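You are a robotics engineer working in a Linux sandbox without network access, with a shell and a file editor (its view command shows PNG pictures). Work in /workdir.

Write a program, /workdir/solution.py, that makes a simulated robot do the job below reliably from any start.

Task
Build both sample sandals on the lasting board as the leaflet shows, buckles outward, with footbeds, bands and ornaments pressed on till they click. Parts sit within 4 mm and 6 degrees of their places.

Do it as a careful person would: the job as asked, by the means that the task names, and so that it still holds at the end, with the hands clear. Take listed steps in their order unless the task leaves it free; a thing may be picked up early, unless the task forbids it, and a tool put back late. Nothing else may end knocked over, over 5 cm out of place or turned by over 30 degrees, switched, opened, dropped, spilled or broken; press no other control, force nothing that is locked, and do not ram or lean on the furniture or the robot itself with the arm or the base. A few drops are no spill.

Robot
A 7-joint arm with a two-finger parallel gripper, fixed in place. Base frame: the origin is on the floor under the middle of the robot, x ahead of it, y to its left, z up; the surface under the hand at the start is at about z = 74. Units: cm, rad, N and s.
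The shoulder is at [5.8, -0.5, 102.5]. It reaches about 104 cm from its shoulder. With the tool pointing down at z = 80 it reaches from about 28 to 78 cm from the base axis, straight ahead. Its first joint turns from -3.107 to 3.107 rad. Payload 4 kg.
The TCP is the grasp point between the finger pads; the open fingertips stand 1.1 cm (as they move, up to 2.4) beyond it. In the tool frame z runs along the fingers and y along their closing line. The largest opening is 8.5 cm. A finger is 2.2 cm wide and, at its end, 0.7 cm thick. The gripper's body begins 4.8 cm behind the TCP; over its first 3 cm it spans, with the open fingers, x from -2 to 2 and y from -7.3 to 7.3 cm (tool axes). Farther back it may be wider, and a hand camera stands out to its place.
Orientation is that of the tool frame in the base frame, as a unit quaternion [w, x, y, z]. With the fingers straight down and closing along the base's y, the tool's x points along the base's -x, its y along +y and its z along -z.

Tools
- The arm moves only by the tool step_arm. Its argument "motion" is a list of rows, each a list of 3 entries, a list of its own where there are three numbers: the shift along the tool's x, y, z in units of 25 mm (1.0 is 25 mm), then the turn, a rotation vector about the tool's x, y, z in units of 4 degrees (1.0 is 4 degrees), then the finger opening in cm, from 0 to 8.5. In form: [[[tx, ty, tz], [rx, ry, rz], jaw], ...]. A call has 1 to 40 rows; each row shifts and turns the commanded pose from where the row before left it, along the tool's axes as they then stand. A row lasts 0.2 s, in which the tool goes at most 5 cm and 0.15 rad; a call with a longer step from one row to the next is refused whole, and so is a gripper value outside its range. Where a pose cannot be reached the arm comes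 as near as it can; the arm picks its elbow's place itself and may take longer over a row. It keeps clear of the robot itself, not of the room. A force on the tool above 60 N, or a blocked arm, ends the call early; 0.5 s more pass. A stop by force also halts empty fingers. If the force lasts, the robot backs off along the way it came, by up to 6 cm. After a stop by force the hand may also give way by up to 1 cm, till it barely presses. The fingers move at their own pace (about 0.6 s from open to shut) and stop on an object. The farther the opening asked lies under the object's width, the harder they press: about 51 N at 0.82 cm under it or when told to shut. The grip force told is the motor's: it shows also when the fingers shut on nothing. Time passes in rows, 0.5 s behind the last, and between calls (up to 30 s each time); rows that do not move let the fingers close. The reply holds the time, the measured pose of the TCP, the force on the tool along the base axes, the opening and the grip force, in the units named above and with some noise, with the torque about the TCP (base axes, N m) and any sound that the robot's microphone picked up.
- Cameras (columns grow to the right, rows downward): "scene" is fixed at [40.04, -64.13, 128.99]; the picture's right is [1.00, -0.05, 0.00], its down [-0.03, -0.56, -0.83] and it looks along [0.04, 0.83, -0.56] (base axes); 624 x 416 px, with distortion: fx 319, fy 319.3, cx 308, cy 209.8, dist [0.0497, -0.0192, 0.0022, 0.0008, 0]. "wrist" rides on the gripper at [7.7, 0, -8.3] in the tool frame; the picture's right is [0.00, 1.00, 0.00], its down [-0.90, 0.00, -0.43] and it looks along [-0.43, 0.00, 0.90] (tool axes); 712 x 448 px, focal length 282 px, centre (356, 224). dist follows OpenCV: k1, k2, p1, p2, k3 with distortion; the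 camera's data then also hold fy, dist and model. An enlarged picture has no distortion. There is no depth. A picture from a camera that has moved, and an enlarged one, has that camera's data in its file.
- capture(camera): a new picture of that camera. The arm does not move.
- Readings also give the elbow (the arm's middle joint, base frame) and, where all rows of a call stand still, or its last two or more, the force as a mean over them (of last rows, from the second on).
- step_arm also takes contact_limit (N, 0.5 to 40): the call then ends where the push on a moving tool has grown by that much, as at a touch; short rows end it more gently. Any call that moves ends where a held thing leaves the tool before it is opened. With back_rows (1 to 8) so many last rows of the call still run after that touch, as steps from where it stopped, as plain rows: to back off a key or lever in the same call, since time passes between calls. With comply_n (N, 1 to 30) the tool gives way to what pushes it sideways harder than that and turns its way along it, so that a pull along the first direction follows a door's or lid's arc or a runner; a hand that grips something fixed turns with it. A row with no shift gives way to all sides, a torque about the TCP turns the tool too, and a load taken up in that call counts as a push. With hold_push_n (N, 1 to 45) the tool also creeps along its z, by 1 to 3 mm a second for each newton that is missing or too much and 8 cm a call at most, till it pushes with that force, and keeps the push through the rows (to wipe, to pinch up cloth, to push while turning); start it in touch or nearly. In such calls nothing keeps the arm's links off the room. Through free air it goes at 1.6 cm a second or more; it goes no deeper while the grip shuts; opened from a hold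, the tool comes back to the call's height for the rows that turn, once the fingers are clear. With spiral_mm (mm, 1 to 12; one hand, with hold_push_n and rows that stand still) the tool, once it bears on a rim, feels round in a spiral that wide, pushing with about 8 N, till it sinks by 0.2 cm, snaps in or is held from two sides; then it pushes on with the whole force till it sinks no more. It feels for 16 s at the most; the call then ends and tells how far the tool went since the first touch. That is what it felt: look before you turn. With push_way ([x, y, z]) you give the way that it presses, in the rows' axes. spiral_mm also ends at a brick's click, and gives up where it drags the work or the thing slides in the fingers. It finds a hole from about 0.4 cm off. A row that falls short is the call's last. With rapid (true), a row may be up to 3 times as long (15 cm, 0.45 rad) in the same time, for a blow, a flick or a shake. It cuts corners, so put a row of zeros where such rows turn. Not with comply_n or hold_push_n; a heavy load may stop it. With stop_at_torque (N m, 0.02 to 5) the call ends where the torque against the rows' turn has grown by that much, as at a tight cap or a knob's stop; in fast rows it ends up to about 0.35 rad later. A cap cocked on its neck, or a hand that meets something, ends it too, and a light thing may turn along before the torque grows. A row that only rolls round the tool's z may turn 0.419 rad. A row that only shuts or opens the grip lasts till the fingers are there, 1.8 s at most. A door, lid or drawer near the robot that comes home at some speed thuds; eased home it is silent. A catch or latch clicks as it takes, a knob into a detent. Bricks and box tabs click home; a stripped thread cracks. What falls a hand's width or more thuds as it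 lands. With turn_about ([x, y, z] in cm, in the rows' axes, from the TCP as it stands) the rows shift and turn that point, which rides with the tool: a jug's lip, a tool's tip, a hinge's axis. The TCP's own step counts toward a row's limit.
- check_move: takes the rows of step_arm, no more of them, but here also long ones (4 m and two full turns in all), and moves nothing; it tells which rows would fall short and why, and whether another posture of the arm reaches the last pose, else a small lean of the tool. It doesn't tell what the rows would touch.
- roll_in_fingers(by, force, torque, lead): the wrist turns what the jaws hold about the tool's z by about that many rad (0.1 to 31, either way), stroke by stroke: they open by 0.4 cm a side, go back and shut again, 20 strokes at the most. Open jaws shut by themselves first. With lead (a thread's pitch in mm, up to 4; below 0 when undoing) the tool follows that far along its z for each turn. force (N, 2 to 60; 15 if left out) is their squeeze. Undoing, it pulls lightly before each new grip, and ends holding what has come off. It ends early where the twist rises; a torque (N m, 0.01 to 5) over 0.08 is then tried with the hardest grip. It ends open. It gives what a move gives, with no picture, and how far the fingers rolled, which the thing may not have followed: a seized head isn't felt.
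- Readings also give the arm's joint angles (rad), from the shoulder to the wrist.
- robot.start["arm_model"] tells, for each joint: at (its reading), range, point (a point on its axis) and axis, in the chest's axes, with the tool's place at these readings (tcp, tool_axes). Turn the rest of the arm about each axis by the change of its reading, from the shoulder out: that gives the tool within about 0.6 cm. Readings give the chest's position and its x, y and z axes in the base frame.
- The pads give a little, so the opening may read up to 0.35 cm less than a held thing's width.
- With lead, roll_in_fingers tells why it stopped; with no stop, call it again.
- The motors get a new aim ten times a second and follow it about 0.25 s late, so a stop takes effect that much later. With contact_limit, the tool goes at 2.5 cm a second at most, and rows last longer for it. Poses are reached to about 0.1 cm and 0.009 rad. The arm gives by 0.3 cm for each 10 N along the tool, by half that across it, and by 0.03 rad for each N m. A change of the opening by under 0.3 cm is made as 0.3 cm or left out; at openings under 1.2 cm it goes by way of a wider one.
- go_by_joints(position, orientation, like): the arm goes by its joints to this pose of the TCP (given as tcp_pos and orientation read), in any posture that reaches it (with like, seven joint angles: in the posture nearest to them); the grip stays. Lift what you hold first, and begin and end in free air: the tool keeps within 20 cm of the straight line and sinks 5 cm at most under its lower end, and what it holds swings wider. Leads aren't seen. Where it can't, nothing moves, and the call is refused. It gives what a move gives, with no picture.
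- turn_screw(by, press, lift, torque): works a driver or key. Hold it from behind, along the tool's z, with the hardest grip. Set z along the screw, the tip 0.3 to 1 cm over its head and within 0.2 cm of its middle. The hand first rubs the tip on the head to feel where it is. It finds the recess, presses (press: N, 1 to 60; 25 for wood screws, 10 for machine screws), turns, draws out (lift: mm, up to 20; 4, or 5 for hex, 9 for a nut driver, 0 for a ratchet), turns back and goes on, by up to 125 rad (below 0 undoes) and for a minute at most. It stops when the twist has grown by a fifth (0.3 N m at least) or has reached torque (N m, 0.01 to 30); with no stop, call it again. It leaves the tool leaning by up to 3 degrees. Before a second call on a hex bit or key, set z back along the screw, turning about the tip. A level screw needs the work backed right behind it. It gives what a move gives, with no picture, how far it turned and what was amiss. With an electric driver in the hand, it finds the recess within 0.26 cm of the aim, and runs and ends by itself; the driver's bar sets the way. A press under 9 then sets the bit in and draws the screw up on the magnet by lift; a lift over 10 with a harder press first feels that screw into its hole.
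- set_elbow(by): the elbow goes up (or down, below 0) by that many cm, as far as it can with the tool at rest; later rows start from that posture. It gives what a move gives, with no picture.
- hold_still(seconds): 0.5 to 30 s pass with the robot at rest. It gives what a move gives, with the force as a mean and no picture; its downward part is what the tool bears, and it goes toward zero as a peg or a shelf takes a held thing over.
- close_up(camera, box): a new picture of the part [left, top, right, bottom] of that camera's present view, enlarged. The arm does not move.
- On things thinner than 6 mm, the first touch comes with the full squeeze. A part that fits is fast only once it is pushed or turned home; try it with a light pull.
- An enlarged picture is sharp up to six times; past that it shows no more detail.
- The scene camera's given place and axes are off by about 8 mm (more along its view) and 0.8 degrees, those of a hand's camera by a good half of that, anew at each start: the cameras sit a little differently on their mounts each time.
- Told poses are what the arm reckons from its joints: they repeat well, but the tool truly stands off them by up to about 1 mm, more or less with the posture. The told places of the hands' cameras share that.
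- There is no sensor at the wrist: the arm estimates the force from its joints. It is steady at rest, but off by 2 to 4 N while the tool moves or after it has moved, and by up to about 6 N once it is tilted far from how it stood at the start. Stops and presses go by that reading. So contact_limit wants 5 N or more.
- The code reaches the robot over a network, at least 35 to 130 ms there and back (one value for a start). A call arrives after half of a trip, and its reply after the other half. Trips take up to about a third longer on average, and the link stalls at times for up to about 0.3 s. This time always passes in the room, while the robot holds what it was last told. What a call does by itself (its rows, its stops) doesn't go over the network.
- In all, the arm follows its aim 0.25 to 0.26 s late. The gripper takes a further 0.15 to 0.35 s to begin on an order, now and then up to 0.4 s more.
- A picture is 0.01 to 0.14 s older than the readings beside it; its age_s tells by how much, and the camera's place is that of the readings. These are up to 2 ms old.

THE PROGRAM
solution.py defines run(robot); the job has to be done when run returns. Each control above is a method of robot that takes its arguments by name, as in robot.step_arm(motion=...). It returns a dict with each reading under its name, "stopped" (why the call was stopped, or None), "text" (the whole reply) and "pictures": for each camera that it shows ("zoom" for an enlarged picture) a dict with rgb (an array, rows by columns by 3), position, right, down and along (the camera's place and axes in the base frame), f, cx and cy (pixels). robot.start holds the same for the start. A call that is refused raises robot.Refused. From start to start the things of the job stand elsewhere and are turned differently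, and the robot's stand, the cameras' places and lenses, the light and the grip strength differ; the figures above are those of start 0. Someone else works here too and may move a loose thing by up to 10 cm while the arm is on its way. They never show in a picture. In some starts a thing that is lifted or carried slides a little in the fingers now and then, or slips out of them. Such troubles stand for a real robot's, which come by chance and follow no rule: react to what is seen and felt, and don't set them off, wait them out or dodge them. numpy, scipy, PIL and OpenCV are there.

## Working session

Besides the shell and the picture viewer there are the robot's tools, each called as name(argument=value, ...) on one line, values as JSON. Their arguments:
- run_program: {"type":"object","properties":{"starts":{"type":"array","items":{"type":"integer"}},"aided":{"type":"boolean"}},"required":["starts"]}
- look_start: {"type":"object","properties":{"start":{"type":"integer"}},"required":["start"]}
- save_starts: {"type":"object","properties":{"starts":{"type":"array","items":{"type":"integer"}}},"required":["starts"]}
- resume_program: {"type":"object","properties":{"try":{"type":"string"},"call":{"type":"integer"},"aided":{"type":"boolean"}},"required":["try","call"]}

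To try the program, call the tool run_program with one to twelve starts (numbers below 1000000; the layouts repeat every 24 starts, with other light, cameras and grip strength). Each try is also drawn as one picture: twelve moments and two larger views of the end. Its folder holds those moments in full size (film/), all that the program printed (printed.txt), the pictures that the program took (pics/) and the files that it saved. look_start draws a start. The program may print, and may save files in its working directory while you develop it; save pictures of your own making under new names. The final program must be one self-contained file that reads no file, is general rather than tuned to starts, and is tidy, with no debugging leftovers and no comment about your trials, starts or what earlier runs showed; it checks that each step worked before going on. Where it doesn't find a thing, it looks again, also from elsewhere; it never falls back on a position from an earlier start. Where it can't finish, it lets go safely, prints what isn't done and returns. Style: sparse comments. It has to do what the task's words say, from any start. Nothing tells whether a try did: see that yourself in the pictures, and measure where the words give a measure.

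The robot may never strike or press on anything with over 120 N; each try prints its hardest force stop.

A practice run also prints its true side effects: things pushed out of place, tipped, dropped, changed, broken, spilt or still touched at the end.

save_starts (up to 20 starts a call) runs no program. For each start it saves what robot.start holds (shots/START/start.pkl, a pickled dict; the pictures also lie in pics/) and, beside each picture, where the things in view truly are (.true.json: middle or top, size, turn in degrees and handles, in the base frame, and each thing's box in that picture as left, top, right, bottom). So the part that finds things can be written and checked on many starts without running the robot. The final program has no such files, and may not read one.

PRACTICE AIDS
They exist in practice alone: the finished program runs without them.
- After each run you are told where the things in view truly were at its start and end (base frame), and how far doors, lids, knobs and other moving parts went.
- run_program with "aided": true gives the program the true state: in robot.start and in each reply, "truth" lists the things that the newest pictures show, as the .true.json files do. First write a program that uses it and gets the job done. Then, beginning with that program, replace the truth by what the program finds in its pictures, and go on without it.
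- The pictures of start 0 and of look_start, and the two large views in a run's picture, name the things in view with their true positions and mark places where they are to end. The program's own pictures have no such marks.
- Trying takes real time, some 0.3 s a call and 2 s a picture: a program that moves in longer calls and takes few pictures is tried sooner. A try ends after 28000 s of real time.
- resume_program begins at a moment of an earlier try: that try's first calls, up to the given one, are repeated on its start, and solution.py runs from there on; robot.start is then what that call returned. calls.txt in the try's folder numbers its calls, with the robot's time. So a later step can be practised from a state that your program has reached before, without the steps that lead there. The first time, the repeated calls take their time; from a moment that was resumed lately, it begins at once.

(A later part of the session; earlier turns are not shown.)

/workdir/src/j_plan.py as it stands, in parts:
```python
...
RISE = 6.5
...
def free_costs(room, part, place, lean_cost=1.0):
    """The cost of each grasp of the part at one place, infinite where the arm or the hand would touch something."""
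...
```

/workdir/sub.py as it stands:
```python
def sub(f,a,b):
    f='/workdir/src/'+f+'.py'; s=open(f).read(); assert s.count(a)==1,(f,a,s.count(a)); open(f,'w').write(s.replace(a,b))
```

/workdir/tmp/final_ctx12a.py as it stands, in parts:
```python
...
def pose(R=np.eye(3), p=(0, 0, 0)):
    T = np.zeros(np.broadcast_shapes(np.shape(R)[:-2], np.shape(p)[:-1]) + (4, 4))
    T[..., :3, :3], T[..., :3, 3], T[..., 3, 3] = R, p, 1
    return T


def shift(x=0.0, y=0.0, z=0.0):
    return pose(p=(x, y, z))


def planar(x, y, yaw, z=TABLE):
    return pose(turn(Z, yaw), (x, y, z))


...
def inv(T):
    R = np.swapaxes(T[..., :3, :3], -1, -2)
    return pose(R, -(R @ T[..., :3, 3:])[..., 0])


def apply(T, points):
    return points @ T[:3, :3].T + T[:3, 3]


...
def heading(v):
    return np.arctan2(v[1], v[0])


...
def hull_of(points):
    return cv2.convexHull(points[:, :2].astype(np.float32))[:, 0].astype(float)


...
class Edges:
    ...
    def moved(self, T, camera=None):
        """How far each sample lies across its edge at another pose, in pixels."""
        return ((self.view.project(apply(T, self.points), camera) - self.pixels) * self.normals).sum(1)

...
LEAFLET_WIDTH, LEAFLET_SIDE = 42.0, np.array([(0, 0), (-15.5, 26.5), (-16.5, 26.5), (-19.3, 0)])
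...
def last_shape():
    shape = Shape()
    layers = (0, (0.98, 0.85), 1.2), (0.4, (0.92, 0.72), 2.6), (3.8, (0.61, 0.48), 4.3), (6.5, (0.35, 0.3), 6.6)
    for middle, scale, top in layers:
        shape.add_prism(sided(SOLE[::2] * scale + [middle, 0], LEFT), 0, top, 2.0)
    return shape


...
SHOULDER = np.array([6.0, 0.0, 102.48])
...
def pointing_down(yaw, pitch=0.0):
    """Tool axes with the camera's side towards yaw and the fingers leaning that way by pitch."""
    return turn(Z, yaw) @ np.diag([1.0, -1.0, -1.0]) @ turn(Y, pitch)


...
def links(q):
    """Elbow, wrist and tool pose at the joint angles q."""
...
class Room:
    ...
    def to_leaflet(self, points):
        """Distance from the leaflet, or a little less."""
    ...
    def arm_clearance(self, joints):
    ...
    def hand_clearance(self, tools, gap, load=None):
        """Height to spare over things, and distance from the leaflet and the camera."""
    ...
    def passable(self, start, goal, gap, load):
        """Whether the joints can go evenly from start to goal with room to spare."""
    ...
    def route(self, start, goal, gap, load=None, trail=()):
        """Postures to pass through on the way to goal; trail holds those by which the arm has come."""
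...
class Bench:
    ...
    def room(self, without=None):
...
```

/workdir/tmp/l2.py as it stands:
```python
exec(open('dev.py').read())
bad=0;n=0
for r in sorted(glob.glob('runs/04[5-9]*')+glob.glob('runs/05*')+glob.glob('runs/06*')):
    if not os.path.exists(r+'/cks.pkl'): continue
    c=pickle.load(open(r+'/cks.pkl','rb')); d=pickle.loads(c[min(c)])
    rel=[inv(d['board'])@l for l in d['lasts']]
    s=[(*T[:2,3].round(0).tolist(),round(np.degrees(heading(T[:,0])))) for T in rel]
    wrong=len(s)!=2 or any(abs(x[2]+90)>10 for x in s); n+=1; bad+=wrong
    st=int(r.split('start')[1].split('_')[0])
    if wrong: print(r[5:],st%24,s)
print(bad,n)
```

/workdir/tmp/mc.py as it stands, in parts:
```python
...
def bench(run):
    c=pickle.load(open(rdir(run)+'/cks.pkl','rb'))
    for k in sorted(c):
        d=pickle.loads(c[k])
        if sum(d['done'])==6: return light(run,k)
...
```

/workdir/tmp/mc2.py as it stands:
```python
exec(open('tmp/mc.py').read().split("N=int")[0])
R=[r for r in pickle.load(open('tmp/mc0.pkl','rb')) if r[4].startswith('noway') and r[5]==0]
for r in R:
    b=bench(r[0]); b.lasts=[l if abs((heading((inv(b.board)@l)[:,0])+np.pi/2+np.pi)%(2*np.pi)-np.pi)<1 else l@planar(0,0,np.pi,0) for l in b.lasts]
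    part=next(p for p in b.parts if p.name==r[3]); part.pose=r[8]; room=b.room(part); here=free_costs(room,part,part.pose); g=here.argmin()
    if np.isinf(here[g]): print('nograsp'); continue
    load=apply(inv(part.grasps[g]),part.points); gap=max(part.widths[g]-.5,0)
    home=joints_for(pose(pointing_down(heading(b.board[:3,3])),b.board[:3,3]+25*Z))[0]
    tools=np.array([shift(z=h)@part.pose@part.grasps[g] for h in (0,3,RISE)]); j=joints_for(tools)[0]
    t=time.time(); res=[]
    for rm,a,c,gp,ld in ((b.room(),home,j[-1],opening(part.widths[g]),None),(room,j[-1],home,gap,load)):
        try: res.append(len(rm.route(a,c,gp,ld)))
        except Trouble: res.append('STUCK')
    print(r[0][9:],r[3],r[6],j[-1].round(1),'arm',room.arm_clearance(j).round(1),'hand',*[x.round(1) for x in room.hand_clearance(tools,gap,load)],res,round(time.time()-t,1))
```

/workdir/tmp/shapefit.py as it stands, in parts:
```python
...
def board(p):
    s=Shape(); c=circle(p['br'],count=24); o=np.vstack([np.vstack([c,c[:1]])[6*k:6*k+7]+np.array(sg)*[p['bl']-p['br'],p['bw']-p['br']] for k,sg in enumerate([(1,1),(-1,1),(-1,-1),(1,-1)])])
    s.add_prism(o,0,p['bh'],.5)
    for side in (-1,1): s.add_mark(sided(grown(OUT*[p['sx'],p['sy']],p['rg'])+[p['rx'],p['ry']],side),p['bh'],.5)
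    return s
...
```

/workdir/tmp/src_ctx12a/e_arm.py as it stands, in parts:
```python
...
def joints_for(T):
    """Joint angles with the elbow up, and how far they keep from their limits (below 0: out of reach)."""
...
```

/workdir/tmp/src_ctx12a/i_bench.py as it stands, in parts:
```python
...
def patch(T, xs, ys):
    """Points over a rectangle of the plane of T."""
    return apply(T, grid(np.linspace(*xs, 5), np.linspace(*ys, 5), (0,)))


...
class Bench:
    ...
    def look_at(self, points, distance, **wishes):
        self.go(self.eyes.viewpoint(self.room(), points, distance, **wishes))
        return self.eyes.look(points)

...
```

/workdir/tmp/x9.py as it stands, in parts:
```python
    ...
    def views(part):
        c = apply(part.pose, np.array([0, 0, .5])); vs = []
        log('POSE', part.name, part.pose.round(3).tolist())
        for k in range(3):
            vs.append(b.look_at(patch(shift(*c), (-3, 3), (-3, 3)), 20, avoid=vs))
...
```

```bash
cd /workdir && python3 tmp/l2.py; python3 tmp/mc2.py
```

```text
046_start58 10 []
053_start306 18 []
053_start335 23 []
053_start358 22 []
057_start518 14 [(-23.0, -43.0, -88), (-34.0, -45.0, 79)]
057_start527 23 [(-34.0, -44.0, 79), (-23.0, -43.0, 86)]
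060_start1000 16 [(-33.0, -44.0, 79), (-24.0, -43.0, -94)]
060_start1007 23 [(-33.0, -43.0, 86), (-23.0, -43.0, 86)]
8 64
504 left concho [-38.0, 23.0] [1.3 1.2 0.  0.7 0.1 1.8 0.2] arm [4.7 4.7 4.7] hand [0.  3.  6.5] [1. 1. 1.] ['STUCK', 'STUCK'] 0.7
504 right buckle band [-34.2, 21.6] [1.3 1.2 0.  0.6 0.2 1.8 0.4] arm [5.  5.5 5.5] hand [0.  3.  6.5] [0.9 0.9 0.9] [2, 'STUCK'] 0.4
504 right buckle band [-38.7, 21.6] [1.3 1.2 0.  0.6 0.1 1.8 0.1] arm [5.  5.5 5.5] hand [0.  3.  6.5] [0.9 0.9 0.9] [2, 'STUCK'] 0.3
505 left buckle band [-37.8, -23.8] [-0.6  0.7 -0.   1.9  0.   1.2  0. ] arm [4.1 5.9 5.9] hand [0.  3.  6.5] [0.3 0.3 0.3] [2, 'STUCK'] 0.1
508 right buckle band [-33.7, 25.3] [1.3 1.1 0.  0.8 0.3 1.7 0.6] arm [5.4 5.9 5.9] hand [0.  3.  6.5] [1. 1. 1.] [4, 'STUCK'] 1.6
508 left instep band [-40.5, -22.7] [-0.4  0.6 -0.   2.1 -0.2  1.1 -0.2] arm [4.3 6.3 6.3] hand [0.  3.  6.5] [0.5 0.5 0.5] [2, 'STUCK'] 0.2
508 right buckle band [-30.3, -24.5] [-0.1  0.4 -0.   2.1 -0.   0.6 -1.9] arm [1.8 2.7 4.1] hand [0.  3.  6.5] [0.6 0.6 0.6] [2, 'STUCK'] 0.5
512 right toe band [-40.9, -22.9] [-0.5  0.6 -0.   2.2 -0.2  1.  -0.2] arm [5.4 6.4 6.4] hand [0.  3.  6.5] [0.2 0.2 0.2] [2, 'STUCK'] 0.2
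513 right toe band [-38.3, -24.2] [-0.4  0.7 -0.   1.8  0.1  1.2  0.1] arm [4.1 4.1 4.3] hand [0.  3.  6.5] [0.5 0.5 0.5] ['STUCK', 'STUCK'] 0.5
516 right instep band [-36.3, -25.6] [-0.4  0.6 -0.   2.1 -0.1  1.  -0.1] arm [5.5 5.5 5.5] hand [0.  3.  6.5] [0.5 0.5 0.5] [2, 'STUCK'] 0.2
518 right instep band [-35.3, 24.6] [1.1 0.8 0.  1.3 0.1 1.3 0.3] arm [4.2 4.2 4.2] hand [0.  3.  6.5] [1.8 1.8 1.8] ['STUCK', 'STUCK'] 1.1
518 left flower [-27.8, 26.5] [1.  0.9 0.  1.3 0.3 1.3 0.7] arm [4.3 4.3 4.7] hand [0.  3.  6.5] [1.7 1.8 1.8] ['STUCK', 'STUCK'] 3.4
518 right buckle band [-40.3, 27.0] [1.2 1.  0.  1.  0.2 1.7 0.4] arm [5.4 7.5 7.5] hand [0.  3.  6.5] [1.6 1.6 1.6] ['STUCK', 'STUCK'] 1.1
518 left flower [-30.6, 26.3] [1.  0.9 0.  1.3 0.2 1.3 0.5] arm [4.2 4.2 4.3] hand [0.  3.  6.5] [1.8 1.8 1.8] ['STUCK', 'STUCK'] 1.6
519 right buckle band [-32.5, -23.4] [-0.5  0.7 -0.   1.8 -0.2  1.3 -0.2] arm [5.4 6.7 7.3] hand [0.  3.  6.5] [0.4 0.4 0.4] [1, 'STUCK'] 0.1
519 right buckle band [-39.5, -24.5] [-0.4  0.7 -0.   1.9  0.   1.2  0. ] arm [4.6 4.6 4.6] hand [0.  3.  6.5] [0.8 0.8 0.8] [2, 'STUCK'] 0.2
521 left instep band [-35.3, -27.2] [-0.5  0.4 -0.   2.3 -0.5  0.6 -0.6] arm [5.5 5.5 5.5] hand [0.  3.  6.5] [0.3 0.3 0.3] [2, 'STUCK'] 0.4
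522 left toe band [-32.5, -23.4] [-0.3  0.7 -0.   1.9 -0.5  1.1 -0.4] arm [3.2 6.2 7.5] hand [0.  3.  6.5] [0.6 0.6 0.6] [2, 'STUCK'] 0.2
522 right buckle band [-33.2, -27.1] [-0.1  0.4 -0.   2.2 -0.3  0.5 -1.6] arm [3.2 3.2 3.2] hand [0.  3.  6.5] [1. 1. 1.] ['STUCK', 'STUCK'] 1.9
522 right flower [-34.1, -25.3] [-0.1  0.5 -0.   2.1 -0.3  0.7 -0.7] arm [3.5 3.5 3.6] hand [0.  3.  6.5] [1.4 1.4 1.4] ['STUCK', 3] 1.7
522 right instep band [-39.7, -22.1] [-0.2  0.7 -0.   1.9 -0.2  1.2 -0.2] arm [4.9 4.9 4.9] hand [0.  3.  6.5] [0.1 0.1 0.1] ['STUCK', 'STUCK'] 0.4
522 right flower [-36.2, -24.7] [-0.2  0.5 -0.   2.1 -0.4  0.8 -0.6] arm [4.4 4.4 4.4] hand [0.  3.  6.5] [1.7 1.7 1.7] ['STUCK', 3] 1.5
523 left toe band [-27.0, -21.1] [-0.5  0.5 -0.   2.2 -0.7  0.8 -0.5] arm [4.5 4.9 5.6] hand [0.  3.  6.5] [0.2 0.2 0.2] [2, 'STUCK'] 0.3
524 right toe band [-27.4, -26.4] [-0.2  0.7 -0.   1.9 -0.2  1.2 -0.2] arm [1.8 4.8 8.3] hand [0.  3.  6.5] [0.2 0.2 0.2] [1, 'STUCK'] 0.1
524 left buckle band [-32.4, -27.4] [-0.6  0.5 -0.   2.3 -0.7  0.9 -0.4] arm [3.2 6.2 7.1] hand [0.  3.  6.5] [0.2 0.2 0.2] [2, 'STUCK'] 0.2
525 right buckle band [-32.1, -24.5] [-0.4  0.5 -0.   2.1 -0.4  0.8 -0.7] arm [3.9 3.9 3.9] hand [0.  3.  6.5] [0.2 0.2 0.2] [2, 'STUCK'] 0.4
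525 right buckle band [-36.1, -24.1] [-0.6  0.7 -0.   1.9 -0.6  1.  -0.5] arm [4.1 7.1 7.2] hand [0.  3.  6.5] [0.2 0.2 0.2] [2, 'STUCK'] 0.2
526 left instep band [-31.0, 21.9] [1.4 1.3 0.  0.4 0.6 1.7 1.2] arm [5.4 5.4 5.4] hand [0.  3.  6.5] [0.9 0.9 0.9] [2, 'STUCK'] 0.9
526 left instep band [-38.8, 22.3] [ 1.2  1.   0.   0.9 -0.   1.2  1.3] arm [1.9 1.9 1.9] hand [0.  3.  6.5] [1.  1.1 1.1] ['STUCK', 'STUCK'] 1.8
526 right toe band [-29.2, -24.8] [-0.3  0.5 -0.   2.2 -1.   0.8 -0.5] arm [5.4 7.6 8.1] hand [0.  3.  6.5] [0.2 0.2 0.2] [2, 'STUCK'] 0.4
526 left instep band [-25.6, -25.4] [-0.1  0.7 -0.   1.7 -0.3  1.3 -0.3] arm [5.6 8.  9.1] hand [0.  3.  6.5] [0.9 0.9 0.9] [1, 'STUCK'] 0.1
```

```bash
cd /workdir && cp -r src tmp/src_ctx13a && cat > tmp/e1.py <<'EOF'
from sub import sub
sub('j_plan', """    places, costs = [], []
    as_it_is""", """    places, costs, footprint = [], [], np.vstack([part.points[::2], part.points[::4] * [1, 0, 1]])
    as_it_is""")
sub('j_plan', "apply(turned, part.points[::2]))", "apply(turned, footprint))")
sub('f_room', """                yield joints - lift * np.eye(7)[1]
""", """                yield joints - lift * np.eye(7)[1]
            for aside, up in itertools.product((-0.12, 0.12), (0, 5)):
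                yield joints_for(shift(z=up) @ tool)[0] + aside * np.eye(7)[0]
""")
EOF
python3 tmp/e1.py; python3 tmp/mc2.py | awk '{print $1,$2,$3,$(NF-2),$(NF-1),$NF}'; cat src/e_arm.py
```

```text
504 left concho [3, 3] 1.5
504 right buckle [2, 3] 0.9
504 right buckle [2, 'STUCK'] 0.8
505 left buckle [2, 'STUCK'] 0.2
508 right buckle [3, 3] 0.9
508 left instep [2, 3] 0.1
508 right buckle [2, 2] 0.2
512 right toe [2, 'STUCK'] 0.3
513 right toe [3, 2] 0.2
516 right instep [2, 'STUCK'] 0.2
518 right instep [2, 2] 0.2
518 left flower [2, 2] 0.4
518 right buckle [2, 'STUCK'] 1.3
518 left flower [2, 2] 0.2
519 right buckle [1, 3] 0.1
519 right buckle [3, 3] 0.1
521 left instep [2, 3] 0.1
522 left toe [2, 3] 0.1
522 right buckle [3, 3] 0.2
522 right flower [3, 3] 0.3
522 right instep [3, 3] 0.2
522 right flower [3, 3] 0.3
523 left toe [2, 2] 0.1
524 right toe [1, 3] 0.1
524 left buckle [2, 'STUCK'] 0.3
525 right buckle [2, 3] 0.1
525 right buckle [2, 3] 0.1
526 left instep [2, 5] 2.6
526 left instep ['STUCK', 'STUCK'] 4.3
526 right toe [2, 2] 0.2
526 left instep [1, 3] 0.1


# ---------------------------------------------------------------- the arm

SHOULDER = np.array([6.0, 0.0, 102.48])
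UPPER, FORE, HAND = 42.08, 31.44, 30.95
HALF_TURN = np.diag([-1.0, -1.0, 1.0])
OPEN = 8.5
GIVE = np.array([0.02, 0.02, 0.06])  # cm for each N


def pointing_down(yaw, pitch=0.0):
    """Tool axes with the camera's side towards yaw and the fingers leaning that way by pitch."""
    return turn(Z, yaw) @ np.diag([1.0, -1.0, -1.0]) @ turn(Y, pitch)


def joints_for(T):
    """Joint angles with the elbow up, and how far they keep from their limits (below 0: out of reach)."""
    R = T[..., :3, :3]
    d = T[..., :3, 3] - HAND * R[..., 2] - SHOULDER
    q1 = np.arctan2(d[..., 1], d[..., 0])
    q4 = np.arccos(np.clip(((d ** 2).sum(-1) - UPPER ** 2 - FORE ** 2) / (2 * UPPER * FORE), -1, 1))
    q2 = (np.arctan2(np.hypot(d[..., 0], d[..., 1]), d[..., 2])
          - np.arctan2(FORE * np.sin(q4), UPPER + FORE * np.cos(q4)))
    M = np.swapaxes(turn(Z, q1) @ turn(Y, q2 + q4), -1, -2) @ R @ HALF_TURN
    sign = np.where(np.abs(np.arctan2(M[..., 1, 2], M[..., 0, 2])) < 2.3, 1, -1)
    q5 = -np.arctan2(sign * M[..., 1, 2], sign * M[..., 0, 2])
    q6 = sign * np.arccos(np.clip(M[..., 2, 2], -1, 1))
    q7 = -np.arctan2(sign * M[..., 2, 1], -sign * M[..., 2, 0])
    slack = np.min([q4 - 0.3, 2.4 - q4, 1.95 - np.abs(q6), np.abs(q6) - 0.12, 2.85 - np.abs(q7), 2.8 - np.abs(q1)], 0)
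    return np.stack([q1, q2, 0 * q1, q4, q5, q6, q7], -1), slack


def links(q):
    """Elbow, wrist and tool pose at the joint angles q."""
    R = turn(Z, q[..., 0]) @ turn(Y, q[..., 1])
    elbow = SHOULDER + UPPER * R[..., 2]
    R = R @ turn(Z, -q[..., 2]) @ turn(Y, q[..., 3])
    wrist = elbow + FORE * R[..., 2]
    R = R @ turn(Z, -q[..., 4]) @ turn(Y, q[..., 5]) @ turn(Z, -q[..., 6]) @ HALF_TURN
    return elbow, wrist, pose(R, wrist + HAND * R[..., 2])


def tool_pose(reply):
    return pose(Rotation.from_quat(np.roll(reply['orientation'], -1)).as_matrix(), reply['tcp_pos'])


class Arm:
    """The robot's controls, with the latest readings and the pose last asked for."""

    def __init__(self, robot):
        self.robot, self.jaw, self.clicks, self.unloaded = robot, OPEN, 0, np.zeros(3)
        self.note(robot.start, tool_pose(robot.start))

    def note(self, reply, aim):
        self.tool, self.joints = tool_pose(reply), np.array(reply['joint angles'])
        self.force, self.gap = np.array(reply['contact_force']), reply['finger_gap']
        self.stopped, self.squeezing = reply['stopped'], reply['finger_force'] > 5
        self.aim = self.tool if self.stopped else aim
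        self.clicks += reply['text'].partition('heard:')[2].count('snap')
        return self.stopped

    def glide(self, target=None, jaw=None, step=2.0, rest=0, **options):
        """Goes straight to target in rows of at most step; returns why it stopped early, if it did."""
        target = self.aim if target is None else target
        self.jaw = self.jaw if jaw is None else jaw
        whole = untwist(inv(self.aim) @ target)
        count = int(np.clip(np.ceil(max(np.linalg.norm(whole[:3]) / step, np.linalg.norm(whole[3:]) / 0.08)),
                            1, 40 - rest))
        poses = [twist(whole * k / count) for k in range(count + 1)]
        moves = [untwist(inv(a) @ b) for a, b in zip(poses, poses[1:])] + [np.zeros(6)] * rest
        rows = [[(v[:3] / 2.5).tolist(), (np.degrees(v[3:]) / 4).tolist(), float(self.jaw)] for v in moves]
        start = self.aim
        if self.note(self.robot.step_arm(motion=rows, **options), target) and 'as far along' in self.stopped:
            done = apply(inv(start), self.tool[:3, 3]) @ whole[:3] / (whole[:3] @ whole[:3] + 1e-6)
            self.aim = start @ twist(whole * np.clip(done, 0, 1))
        return self.stopped

    def grip(self, jaw):
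        return self.glide(jaw=float(np.clip(jaw, 0, OPEN)), rest=2)

    def move(self, target, **options):
        if self.glide(target, **options):
            raise Trouble(f'the arm {self.stopped}')

    def lift_off(self, height):
        """Draws up the empty fingers; after a press the robot may stop once, taking them for loaded."""
        target = shift(z=height) @ self.aim
        if self.glide(target):
            self.move(target)

    def touch(self, target, step=0.15, near=0.45):
        """Goes slowly towards target until something is felt; the force is noisy, so a touch must repeat."""
        self.unloaded, last = self.force, None
        for _ in range(4):
            if self.glide(target, step=step, contact_limit=6) and 'as was asked' not in self.stopped:
                raise Trouble(f'the arm {self.stopped}')
            repeated = last is not None and apart(self.tool, last)[0] < 0.2
            if not self.stopped or repeated or apart(self.tool, target)[0] < near:
                return
            last = self.tool

    def press(self, limit, floor):
        """Pushes down, harder while nothing gives, until it clicks, reaches floor or slides off; then eases off."""
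        clicks, level, first, force = self.clicks, self.aim[:3, :3], self.tool, min(12, limit)
        for _ in range(14):
            height, missing = self.tool[2, 3], force * Z - (self.force - self.unloaded)
            if (height < floor or self.clicks > clicks or (force == limit and missing[2] < 2)
                    or np.linalg.norm((self.tool - first)[:2, 3]) > 0.35):
                break
            if self.glide(pose(first[:3, :3] @ self.tool[:3, :3].T @ self.aim[:3, :3],
                               self.aim[:3, 3] - np.clip(missing * GIVE, -0.7, 0.7)), step=0.25, rest=1):
                break
            if height - self.tool[2, 3] < 0.15:
                force = min(force + 7, limit)
        self.glide(pose(level, self.tool[:3, 3]), step=1.0)

    def feel_round(self, force):
        """Feels round in a small spiral for the hole under the held part."""
        reply = self.robot.step_arm(motion=[[[0, 0, 0], [0, 0, 0], float(self.jaw)]] * 2, hold_push_n=force,
                                    spiral_mm=3, push_way=(-self.tool[2, :3]).tolist())
        self.note(reply, self.aim + pose(p=reply['tcp_pos']) - pose(p=self.tool[:3, 3]))

    def swing(self, joints, halvings=3):
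        """Goes by the joints; a move that the robot refuses is made in shorter pieces."""
        target = links(joints)[2]
        orientation = np.roll(Rotation.from_matrix(target[:3, :3]).as_quat(), 1)
        try:
            reply = self.robot.go_by_joints(position=target[:3, 3].tolist(), orientation=orientation.tolist(),
                                            like=joints.tolist())
        except self.robot.Refused:
            if not halvings:
                return self.glide(target)
            return self.swing((self.joints + joints) / 2, halvings - 1) or self.swing(joints, halvings - 1)
        return self.note(reply, target)
```

```bash
cd /workdir && cat > tmp/mc3.py <<'EOF'
exec(open('tmp/mc.py').read().split("N=int")[0])
R=[r for r in pickle.load(open('tmp/mc0.pkl','rb')) if r[4].startswith('noway') and r[5]==0]
for r in R:
    b=bench(r[0]); b.lasts=[l if abs((heading((inv(b.board)@l)[:,0])+np.pi/2+np.pi)%(2*np.pi)-np.pi)<1 else l@planar(0,0,np.pi,0) for l in b.lasts]
    part=next(p for p in b.parts if p.name==r[3]); part.pose=r[8]; room=b.room(part); here=free_costs(room,part,part.pose); g=here.argmin()
    load=apply(inv(part.grasps[g]),part.points); gap=max(part.widths[g]-.5,0)
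    home=joints_for(pose(pointing_down(heading(b.board[:3,3])),b.board[:3,3]+25*Z))[0]
    j=joints_for(shift(z=RISE)@part.pose@part.grasps[g])[0]
    try: room.route(j,home,gap,load); continue
    except Trouble: pass
    print(r[0][9:],r[3],r[6],j.round(2))
    for s in (-.12,.12):
        J=np.linspace(j,j+s*np.eye(7)[0],5); print('   ',s,room.arm_clearance(J).round(1),*[x.round(1) for x in room.hand_clearance(links(J)[2],gap,load)],room.passable(J[0],J[-1],gap,load))
EOF
python3 tmp/mc3.py
```

```text
504 right buckle band [-38.7, 21.6] [1.28 1.2  0.   0.61 0.06 1.82 0.13]
    -0.12 [5.5 4.9 4.3 3.6 3. ] [6.5 6.5 6.5 6.5 6.5] [0.9 0.3 0.  0.  0. ] False
    0.12 [5.5 6.1 5.7 5.3 4.9] [  6.5   6.5   6.5   6.5 -14.2] [0.9 1.5 2.  2.7 3.8] True
505 left buckle band [-37.8, -23.8] [-0.58  0.68 -0.    1.88  0.01  1.22  0.01]
    -0.12 [5.9 6.7 7.5 8.3 8.3] [6.5 6.5 6.5 6.5 6.5] [0.3 0.9 1.6 2.2 2.9] False
    0.12 [5.9 5.1 4.2 3.4 2.5] [6.5 6.5 6.5 6.5 6.5] [0.3 0.  0.  0.  0. ] False
512 right toe band [-40.9, -22.9] [-0.5   0.57 -0.    2.16 -0.24  1.02 -0.16]
    -0.12 [6.4 7.1 7.8 8.5 9.2] [6.5 6.5 6.5 6.5 6.5] [0.2 0.8 1.5 2.2 2.8] False
    0.12 [6.4 5.7 5.  4.3 3.5] [6.5 6.5 6.5 6.5 6.5] [0.2 0.  0.  0.  0. ] False
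516 right instep band [-36.3, -25.6] [-0.42  0.57 -0.    2.15 -0.14  1.05 -0.1 ]
    -0.12 [5.5 6.2 6.9 7.6 8.3] [6.5 6.5 6.5 6.5 6.5] [0.5 1.  1.5 2.1 2.6] False
    0.12 [5.5 4.8 4.1 3.4 2.7] [6.5 6.5 6.5 6.5 6.5] [0.5 0.  0.  0.  0. ] False
518 right buckle band [-40.3, 27.0] [1.19 1.03 0.   1.03 0.25 1.66 0.38]
    -0.12 [7.5 7.6 6.9 6.  5.2] [6.5 6.5 6.5 6.5 6.5] [1.6 0.9 0.1 0.  0. ] False
    0.12 [7.5 7.2 6.9 6.5 6.1] [6.5 6.5 6.5 6.5 6.5] [1.6 2.2 2.9 3.9 5. ] True
524 left buckle band [-32.4, -27.4] [-0.56  0.53 -0.    2.27 -0.7   0.86 -0.38]
    -0.12 [7.1 7.9 8.3 8.3 8.3] [6.5 4.9 4.9 4.9 4.9] [0.2 0.9 1.6 2.3 3. ] False
    0.12 [7.1 6.4 5.6 4.9 4.1] [6.5 6.5 6.5 6.5 6.5] [0.2 0.  0.  0.  0. ] False
526 left instep band [-38.8, 22.3] [ 1.2   0.99  0.    0.92 -0.    1.23  1.28]
    -0.12 [ 1.9  1.2  0.4 -0.2 -0.1] [6.5 6.5 6.5 6.5 6.5] [1.1 0.  0.  0.  0. ] False
    0.12 [1.9 2.7 3.9 5.1 4.9] [ 6.5  6.5  6.5 -9.4 -9.4] [1.1 1.8 2.5 3.5 4.8] False
```

```bash
cd /workdir && cat > tmp/e2.py <<'EOF'
from sub import sub
sub('f_room', """        moved = np.abs(joints - start).max(1), np.abs(joints - goal).max(1)
        ease = np.clip(np.minimum(*moved) / 0.15, 0, 1)
""", """        ease = np.clip(np.abs(joints[:, None] - [start, goal]).max(2) / 0.15, 0, 1)
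""")
sub('f_room', """            ends = np.where(moved[0] < moved[1], free[0], free[-1]) - 0.15
            if (free < np.minimum(ends, wanted) * (1 - ease) + wanted * ease).any():
""", """            if (free < (np.minimum(free[[0, -1]] - 0.15, wanted) * (1 - ease) + wanted * ease).min(1)).any():
""")
sub('f_room', "itertools.product((-0.12, 0.12), (0, 5))", "itertools.product((-0.08, 0.08), (0, 5))")
EOF
python3 tmp/e2.py; python3 tmp/mc2.py | awk '{print $1,$2,$3,$(NF-2),$(NF-1),$NF}'; python3 tmp/mc3.py
```

```text
504 left concho [4, 4] 1.9
504 right buckle [2, 4] 1.1
504 right buckle [2, 4] 0.9
505 left buckle [2, 3] 0.1
508 right buckle [3, 3] 1.2
508 left instep [2, 3] 0.1
508 right buckle [2, 2] 0.1
512 right toe [2, 3] 0.1
513 right toe [2, 3] 0.3
516 right instep [2, 3] 0.1
518 right instep [2, 3] 0.4
518 left flower [2, 2] 0.3
518 right buckle [2, 'STUCK'] 1.8
518 left flower [2, 2] 0.2
519 right buckle [1, 3] 0.1
519 right buckle [2, 3] 0.3
521 left instep [2, 3] 0.1
522 left toe [2, 3] 0.1
522 right buckle [3, 3] 0.2
522 right flower [3, 3] 0.2
522 right instep [3, 4] 0.5
522 right flower [3, 3] 0.2
523 left toe [2, 2] 0.1
524 right toe [1, 2] 0.1
524 left buckle [2, 3] 0.1
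525 right buckle [2, 3] 0.1
525 right buckle [2, 3] 0.1
526 left instep [2, 5] 3.4
526 left instep [4, 4] 7.2
526 right toe [2, 2] 0.1
526 left instep [1, 3] 0.1
518 right buckle band [-40.3, 27.0] [1.19 1.03 0.   1.03 0.25 1.66 0.38]
    -0.12 [7.5 7.6 6.9 6.  5.2] [6.5 6.5 6.5 6.5 6.5] [1.6 0.9 0.1 0.  0. ] False
    0.12 [7.5 7.2 6.9 6.5 6.1] [6.5 6.5 6.5 6.5 6.5] [1.6 2.2 2.9 3.9 5. ] True
```

```bash
cd /workdir && cat > tmp/e3.py <<'EOF'
from sub import sub
sub('i_bench', """        self.edge = hull_of(charts[0].points[bare & table])
        found = []
        for chart in charts:
""", """        self.edge = hull_of(charts[0].points[bare & table])
        self.lasts = []
        self.spot_lasts(charts)
        # So far they may have been partly hidden, and so be taken the wrong way round.
        if self.lasts:
            with contextlib.suppress(Trouble):
                area = np.vstack([patch(place, (-17, 17), (-7, 7)) for place in self.lasts])
                views.append(self.look_at(area, 42))
                self.spot_lasts([self.chart(views[-1], area.mean(0), 40, 3)])

    def spot_lasts(self, charts):
        found = []
        for chart in charts:
""")
sub('i_bench', """        self.lasts = []
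        for _, place in sorted(found, key=lambda match: -match[0]):
""", """        known, self.lasts = self.lasts, []
        for place in [place for _, place in sorted(found, key=lambda match: -match[0])] + known:
""")
EOF
python3 tmp/e3.py; grep -n "def map_table" -A36 src/i_bench.py; cat build.sh; cat resume.py | head -30
```

```text
171:    def map_table(self, views):
172-        """Finds the table's outline and the lasts on it."""
173-        charts = [self.chart(view, self.board[:3, 3], 80, 3) for view in views]
174-        bare = shrunk(np.any([chart.plain for chart in charts], 0), 1)
175-        table = max(charts[0].blobs(swollen(bare, 8 * self.eyes.hard_light), 100), key=np.sum)
176-        self.edge = hull_of(charts[0].points[bare & table])
177-        self.lasts = []
178-        self.spot_lasts(charts)
179-        # So far they may have been partly hidden, and so be taken the wrong way round.
180-        if self.lasts:
181-            with contextlib.suppress(Trouble):
182-                area = np.vstack([patch(place, (-17, 17), (-7, 7)) for place in self.lasts])
183-                views.append(self.look_at(area, 42))
184-                self.spot_lasts([self.chart(views[-1], area.mean(0), 40, 3)])
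185-
186-    def spot_lasts(self, charts):
187-        found = []
188-        for chart in charts:
189-            yellow = chart.seen & (chart.colours[..., 2] < -0.75) & (chart.colours[..., 1] > 0) & self.on_table(chart)
190-            for blob in chart.blobs(yellow, 30):
191-                middle = chart.points[blob].mean(0)
192-                poses = [planar(*middle[:2], narrow_end(chart.points[blob] - middle) + yaw)
193-                         for yaw in np.radians(range(-18, 19, 6))]
194-                found.append(chart.matches(blob, self.last_shape.hulls, poses, 1.0)[0])
195-        known, self.lasts = self.lasts, []
196-        for place in [place for _, place in sorted(found, key=lambda match: -match[0])] + known:
197-            if all(apart(place, other)[0] > 7 for other in self.lasts):
198-                self.lasts.append(place)
199-
200-    def on_table(self, chart):
201-        return drawn([(self.edge - chart.origin) * chart.scale - 0.5], chart.seen.shape) > 0
202-
203-    def unexplained(self, chart, margin):
204-        """Where the chart shows the table, or something on it that is not yet known."""
205-        known = chart.mask(self.board_shape.hulls, self.board)
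206-        for place in self.lasts:
207-            known |= swollen(chart.mask(self.last_shape.hulls, place), 0.4 * chart.scale)
#!/bin/bash
# build.sh [extra files...]: concatenates src/*.py (+ extras) into solution.py
cd /workdir; cat src/*.py "$@" > solution.py; python3 -c "import ast;ast.parse(open('/workdir/solution.py').read())"; wc -l solution.py
import sys,pickle,glob,base64
# resume.py RUN CALL [RUN CALL ...] -> tmp/res.py
out=[]
for run,call in zip(sys.argv[1::2],sys.argv[2::2]):
    c=pickle.load(open(sorted(glob.glob(f'/workdir/runs/{run}*/cks.pkl'),key=len)[0],'rb')); out.append(base64.b64encode(c[int(call)]))
open('/workdir/tmp/res.py','w').write(f'\nRESUME = {out!r}\n')
```

```bash
cd /workdir && nproc && python3 tmp/mc.py 100 && cp tmp/mc.pkl tmp/mc1.pkl
```

```text
2
band [(('endless', 6), 5), (('noshove', 0), 6), (('noshove', 1), 2), (('noway out', 0), 1), (('ok', 0), 1377), (('ok', 1), 13), (('ok', 3), 1), (('shoveroute', 0), 5), (('shoveroute', 2), 1), (('shoveroute', 6), 1)]
orn [(('noshove', 0), 91), (('noshove', 1), 1), (('ok', 0), 820), (('ok', 1), 68), (('ok', 2), 5), (('shoveroute', 0), 3)]
227.89096522331238
```

```bash
cd /workdir && cat > tmp/mc4.py <<'EOF'
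exec(open('tmp/mc.py').read().split("N=int")[0])
R=[r for r in pickle.load(open('tmp/mc1.pkl','rb')) if r[4]!='ok' and 'band' not in r[3]]
for r in R[::3]:
    b=bench(r[0]); part=next(p for p in b.parts if p.name==r[3]); room=b.room(part)
    q=(inv(b.leaflet)@r[8])[:2,3]
    dl=min(np.linalg.norm(apply(l,b.last_shape.points)[:,:2]-r[8][:2,3],axis=1).min() for l in b.lasts)
    print(r[0][9:],r[3],r[4],'leaflet frame',q.round(1),'radius',np.linalg.norm(r[8][:2,3]-SHOULDER[:2]).round(),'to leaflet',room.to_leaflet(r[8][:3,3]).round(1),'to last',dl.round(1))
print(LEAFLET_SIDE,LEAFLET_WIDTH)
EOF
python3 tmp/mc4.py
```

```text
504 left concho noshove leaflet frame [-11.7 -29.3] radius 23.0 to leaflet 8.3 to last 2.5
504 left concho noshove leaflet frame [-13.1 -22.5] radius 22.0 to leaflet 1.5 to last 9.4
505 left flower noshove leaflet frame [-14.7 -23.1] radius 27.0 to leaflet 2.1 to last 9.5
505 left flower noshove leaflet frame [ -2.4 -24.2] radius 39.0 to leaflet 3.2 to last 7.7
506 right flower noshove leaflet frame [-16.2 -23.4] radius 20.0 to leaflet 2.4 to last 9.3
507 left concho noshove leaflet frame [ -5.  -22.2] radius 31.0 to leaflet 1.2 to last 10.1
508 right concho noshove leaflet frame [-15.7  22.3] radius 51.0 to leaflet 1.3 to last 54.9
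509 left flower noshove leaflet frame [-8.2 22.8] radius 45.0 to leaflet 1.8 to last 55.4
510 right concho noshove leaflet frame [-6.7 23.1] radius 53.0 to leaflet 2.1 to last 55.6
511 left flower noshove leaflet frame [ -5.9 -23.1] radius 35.0 to leaflet 2.1 to last 9.6
512 left concho noshove leaflet frame [-0.1 22.8] radius 61.0 to leaflet 1.8 to last 54.8
512 left flower noshove leaflet frame [-16.  -22.8] radius 24.0 to leaflet 1.8 to last 10.3
514 right concho noshove leaflet frame [-17.2 -22.3] radius 24.0 to leaflet 1.3 to last 10.6
514 left concho noshove leaflet frame [ -3.9 -24.9] radius 37.0 to leaflet 3.9 to last 7.2
516 left concho noshove leaflet frame [ -7.9 -22.4] radius 27.0 to leaflet 1.4 to last 10.4
516 right concho noshove leaflet frame [-11.5 -22.3] radius 23.0 to leaflet 1.3 to last 9.8
516 left flower noshove leaflet frame [-17.7  22.8] radius 49.0 to leaflet 1.8 to last 55.2
517 left flower noshove leaflet frame [ -9.4 -23.6] radius 33.0 to leaflet 2.6 to last 8.7
518 left concho noshove leaflet frame [-14.6 -23. ] radius 26.0 to leaflet 2.0 to last 13.4
518 left flower noshove leaflet frame [ -5.5 -22.5] radius 35.0 to leaflet 1.5 to last 11.6
519 right concho noshove leaflet frame [ -2.4 -29.6] radius 39.0 to leaflet 8.6 to last 3.3
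520 right flower noshove leaflet frame [ -2.4 -22.6] radius 34.0 to leaflet 1.6 to last 10.6
521 right concho noshove leaflet frame [-12.9  23.2] radius 54.0 to leaflet 2.2 to last 55.4
522 right concho noshove leaflet frame [ -6.2 -23.3] radius 39.0 to leaflet 2.3 to last 10.4
522 right flower noshove leaflet frame [ -9.6 -23.1] radius 36.0 to leaflet 2.1 to last 10.1
523 left concho noshove leaflet frame [-15.1 -23.8] radius 20.0 to leaflet 2.8 to last 9.3
523 left concho noshove leaflet frame [-11.7  23.5] radius 52.0 to leaflet 2.5 to last 56.1
524 left concho noshove leaflet frame [-16.3  23.3] radius 53.0 to leaflet 2.3 to last 53.7
524 left concho noshove leaflet frame [-15.5  23.1] radius 53.0 to leaflet 2.1 to last 53.5
525 left flower noshove leaflet frame [ -7.9 -23.2] radius 38.0 to leaflet 2.2 to last 11.3
526 left flower shoveroute leaflet frame [-9.2 25.3] radius 66.0 to leaflet 4.3 to last 57.8
527 left flower noshove leaflet frame [-17.7 -23.9] radius 18.0 to leaflet 2.9 to last 11.8
[[  0.    0. ]
 [-15.5  26.5]
 [-16.5  26.5]
 [-19.3   0. ]] 42.0
```

```bash
cd /workdir && ./build.sh tmp/dbg.py && python3 -c "print([(n,n%24) for n in range(540,580)])"; cat stats.py | head -50
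```

```text
2414 solution.py
[(540, 12), (541, 13), (542, 14), (543, 15), (544, 16), (545, 17), (546, 18), (547, 19), (548, 20), (549, 21), (550, 22), (551, 23), (552, 0), (553, 1), (554, 2), (555, 3), (556, 4), (557, 5), (558, 6), (559, 7), (560, 8), (561, 9), (562, 10), (563, 11), (564, 12), (565, 13), (566, 14), (567, 15), (568, 16), (569, 17), (570, 18), (571, 19), (572, 20), (573, 21), (574, 22), (575, 23), (576, 0), (577, 1), (578, 2), (579, 3)]
import sys,glob,re,collections
for run in sorted(glob.glob(f'/workdir/runs/{sys.argv[1]}*')):
    part=None; seq=collections.OrderedDict()
    for l in open(run+'/log.txt'):
        l=l.split('] ',1)[-1]
        m=re.match(r'advance (\w+) (\w+)',l)
        if m: part=m[1][0]+m[2][:3]; seq.setdefault(part,'')
        if part is None: continue
        for k,c in (('drag','D'),('pick','p'),('put down','d'),('touched','t'),('guided','g'),('felt','F'),('pressed','P'),('unclicked','U'),('TROUBLE','!'),('miss','.')):
            if l.startswith(k): seq[part]+=c+('w' if k=='pick' and 'width 0.9' in l else '')
    chk=[(l.split('check ')[1].split(' [')[0],[float(x) for x in re.findall(r'-?\d+\.\d+',l.split('[')[2])]) for l in open(run+'/log.txt') if '] check ' in l]
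    w=max([(round((v[0]**2+v[1]**2+v[2]**2)**.5,2),n) for n,v in chk],default=''); lo=min([(v[6],n) for n,v in chk],default='')
    print(run.split('start')[1],' '.join(f'{k}:{v}' for k,v in seq.items() if not re.fullmatch(r'(D|pd)?ptg?P?\.',v)),'|',w,lo)
```

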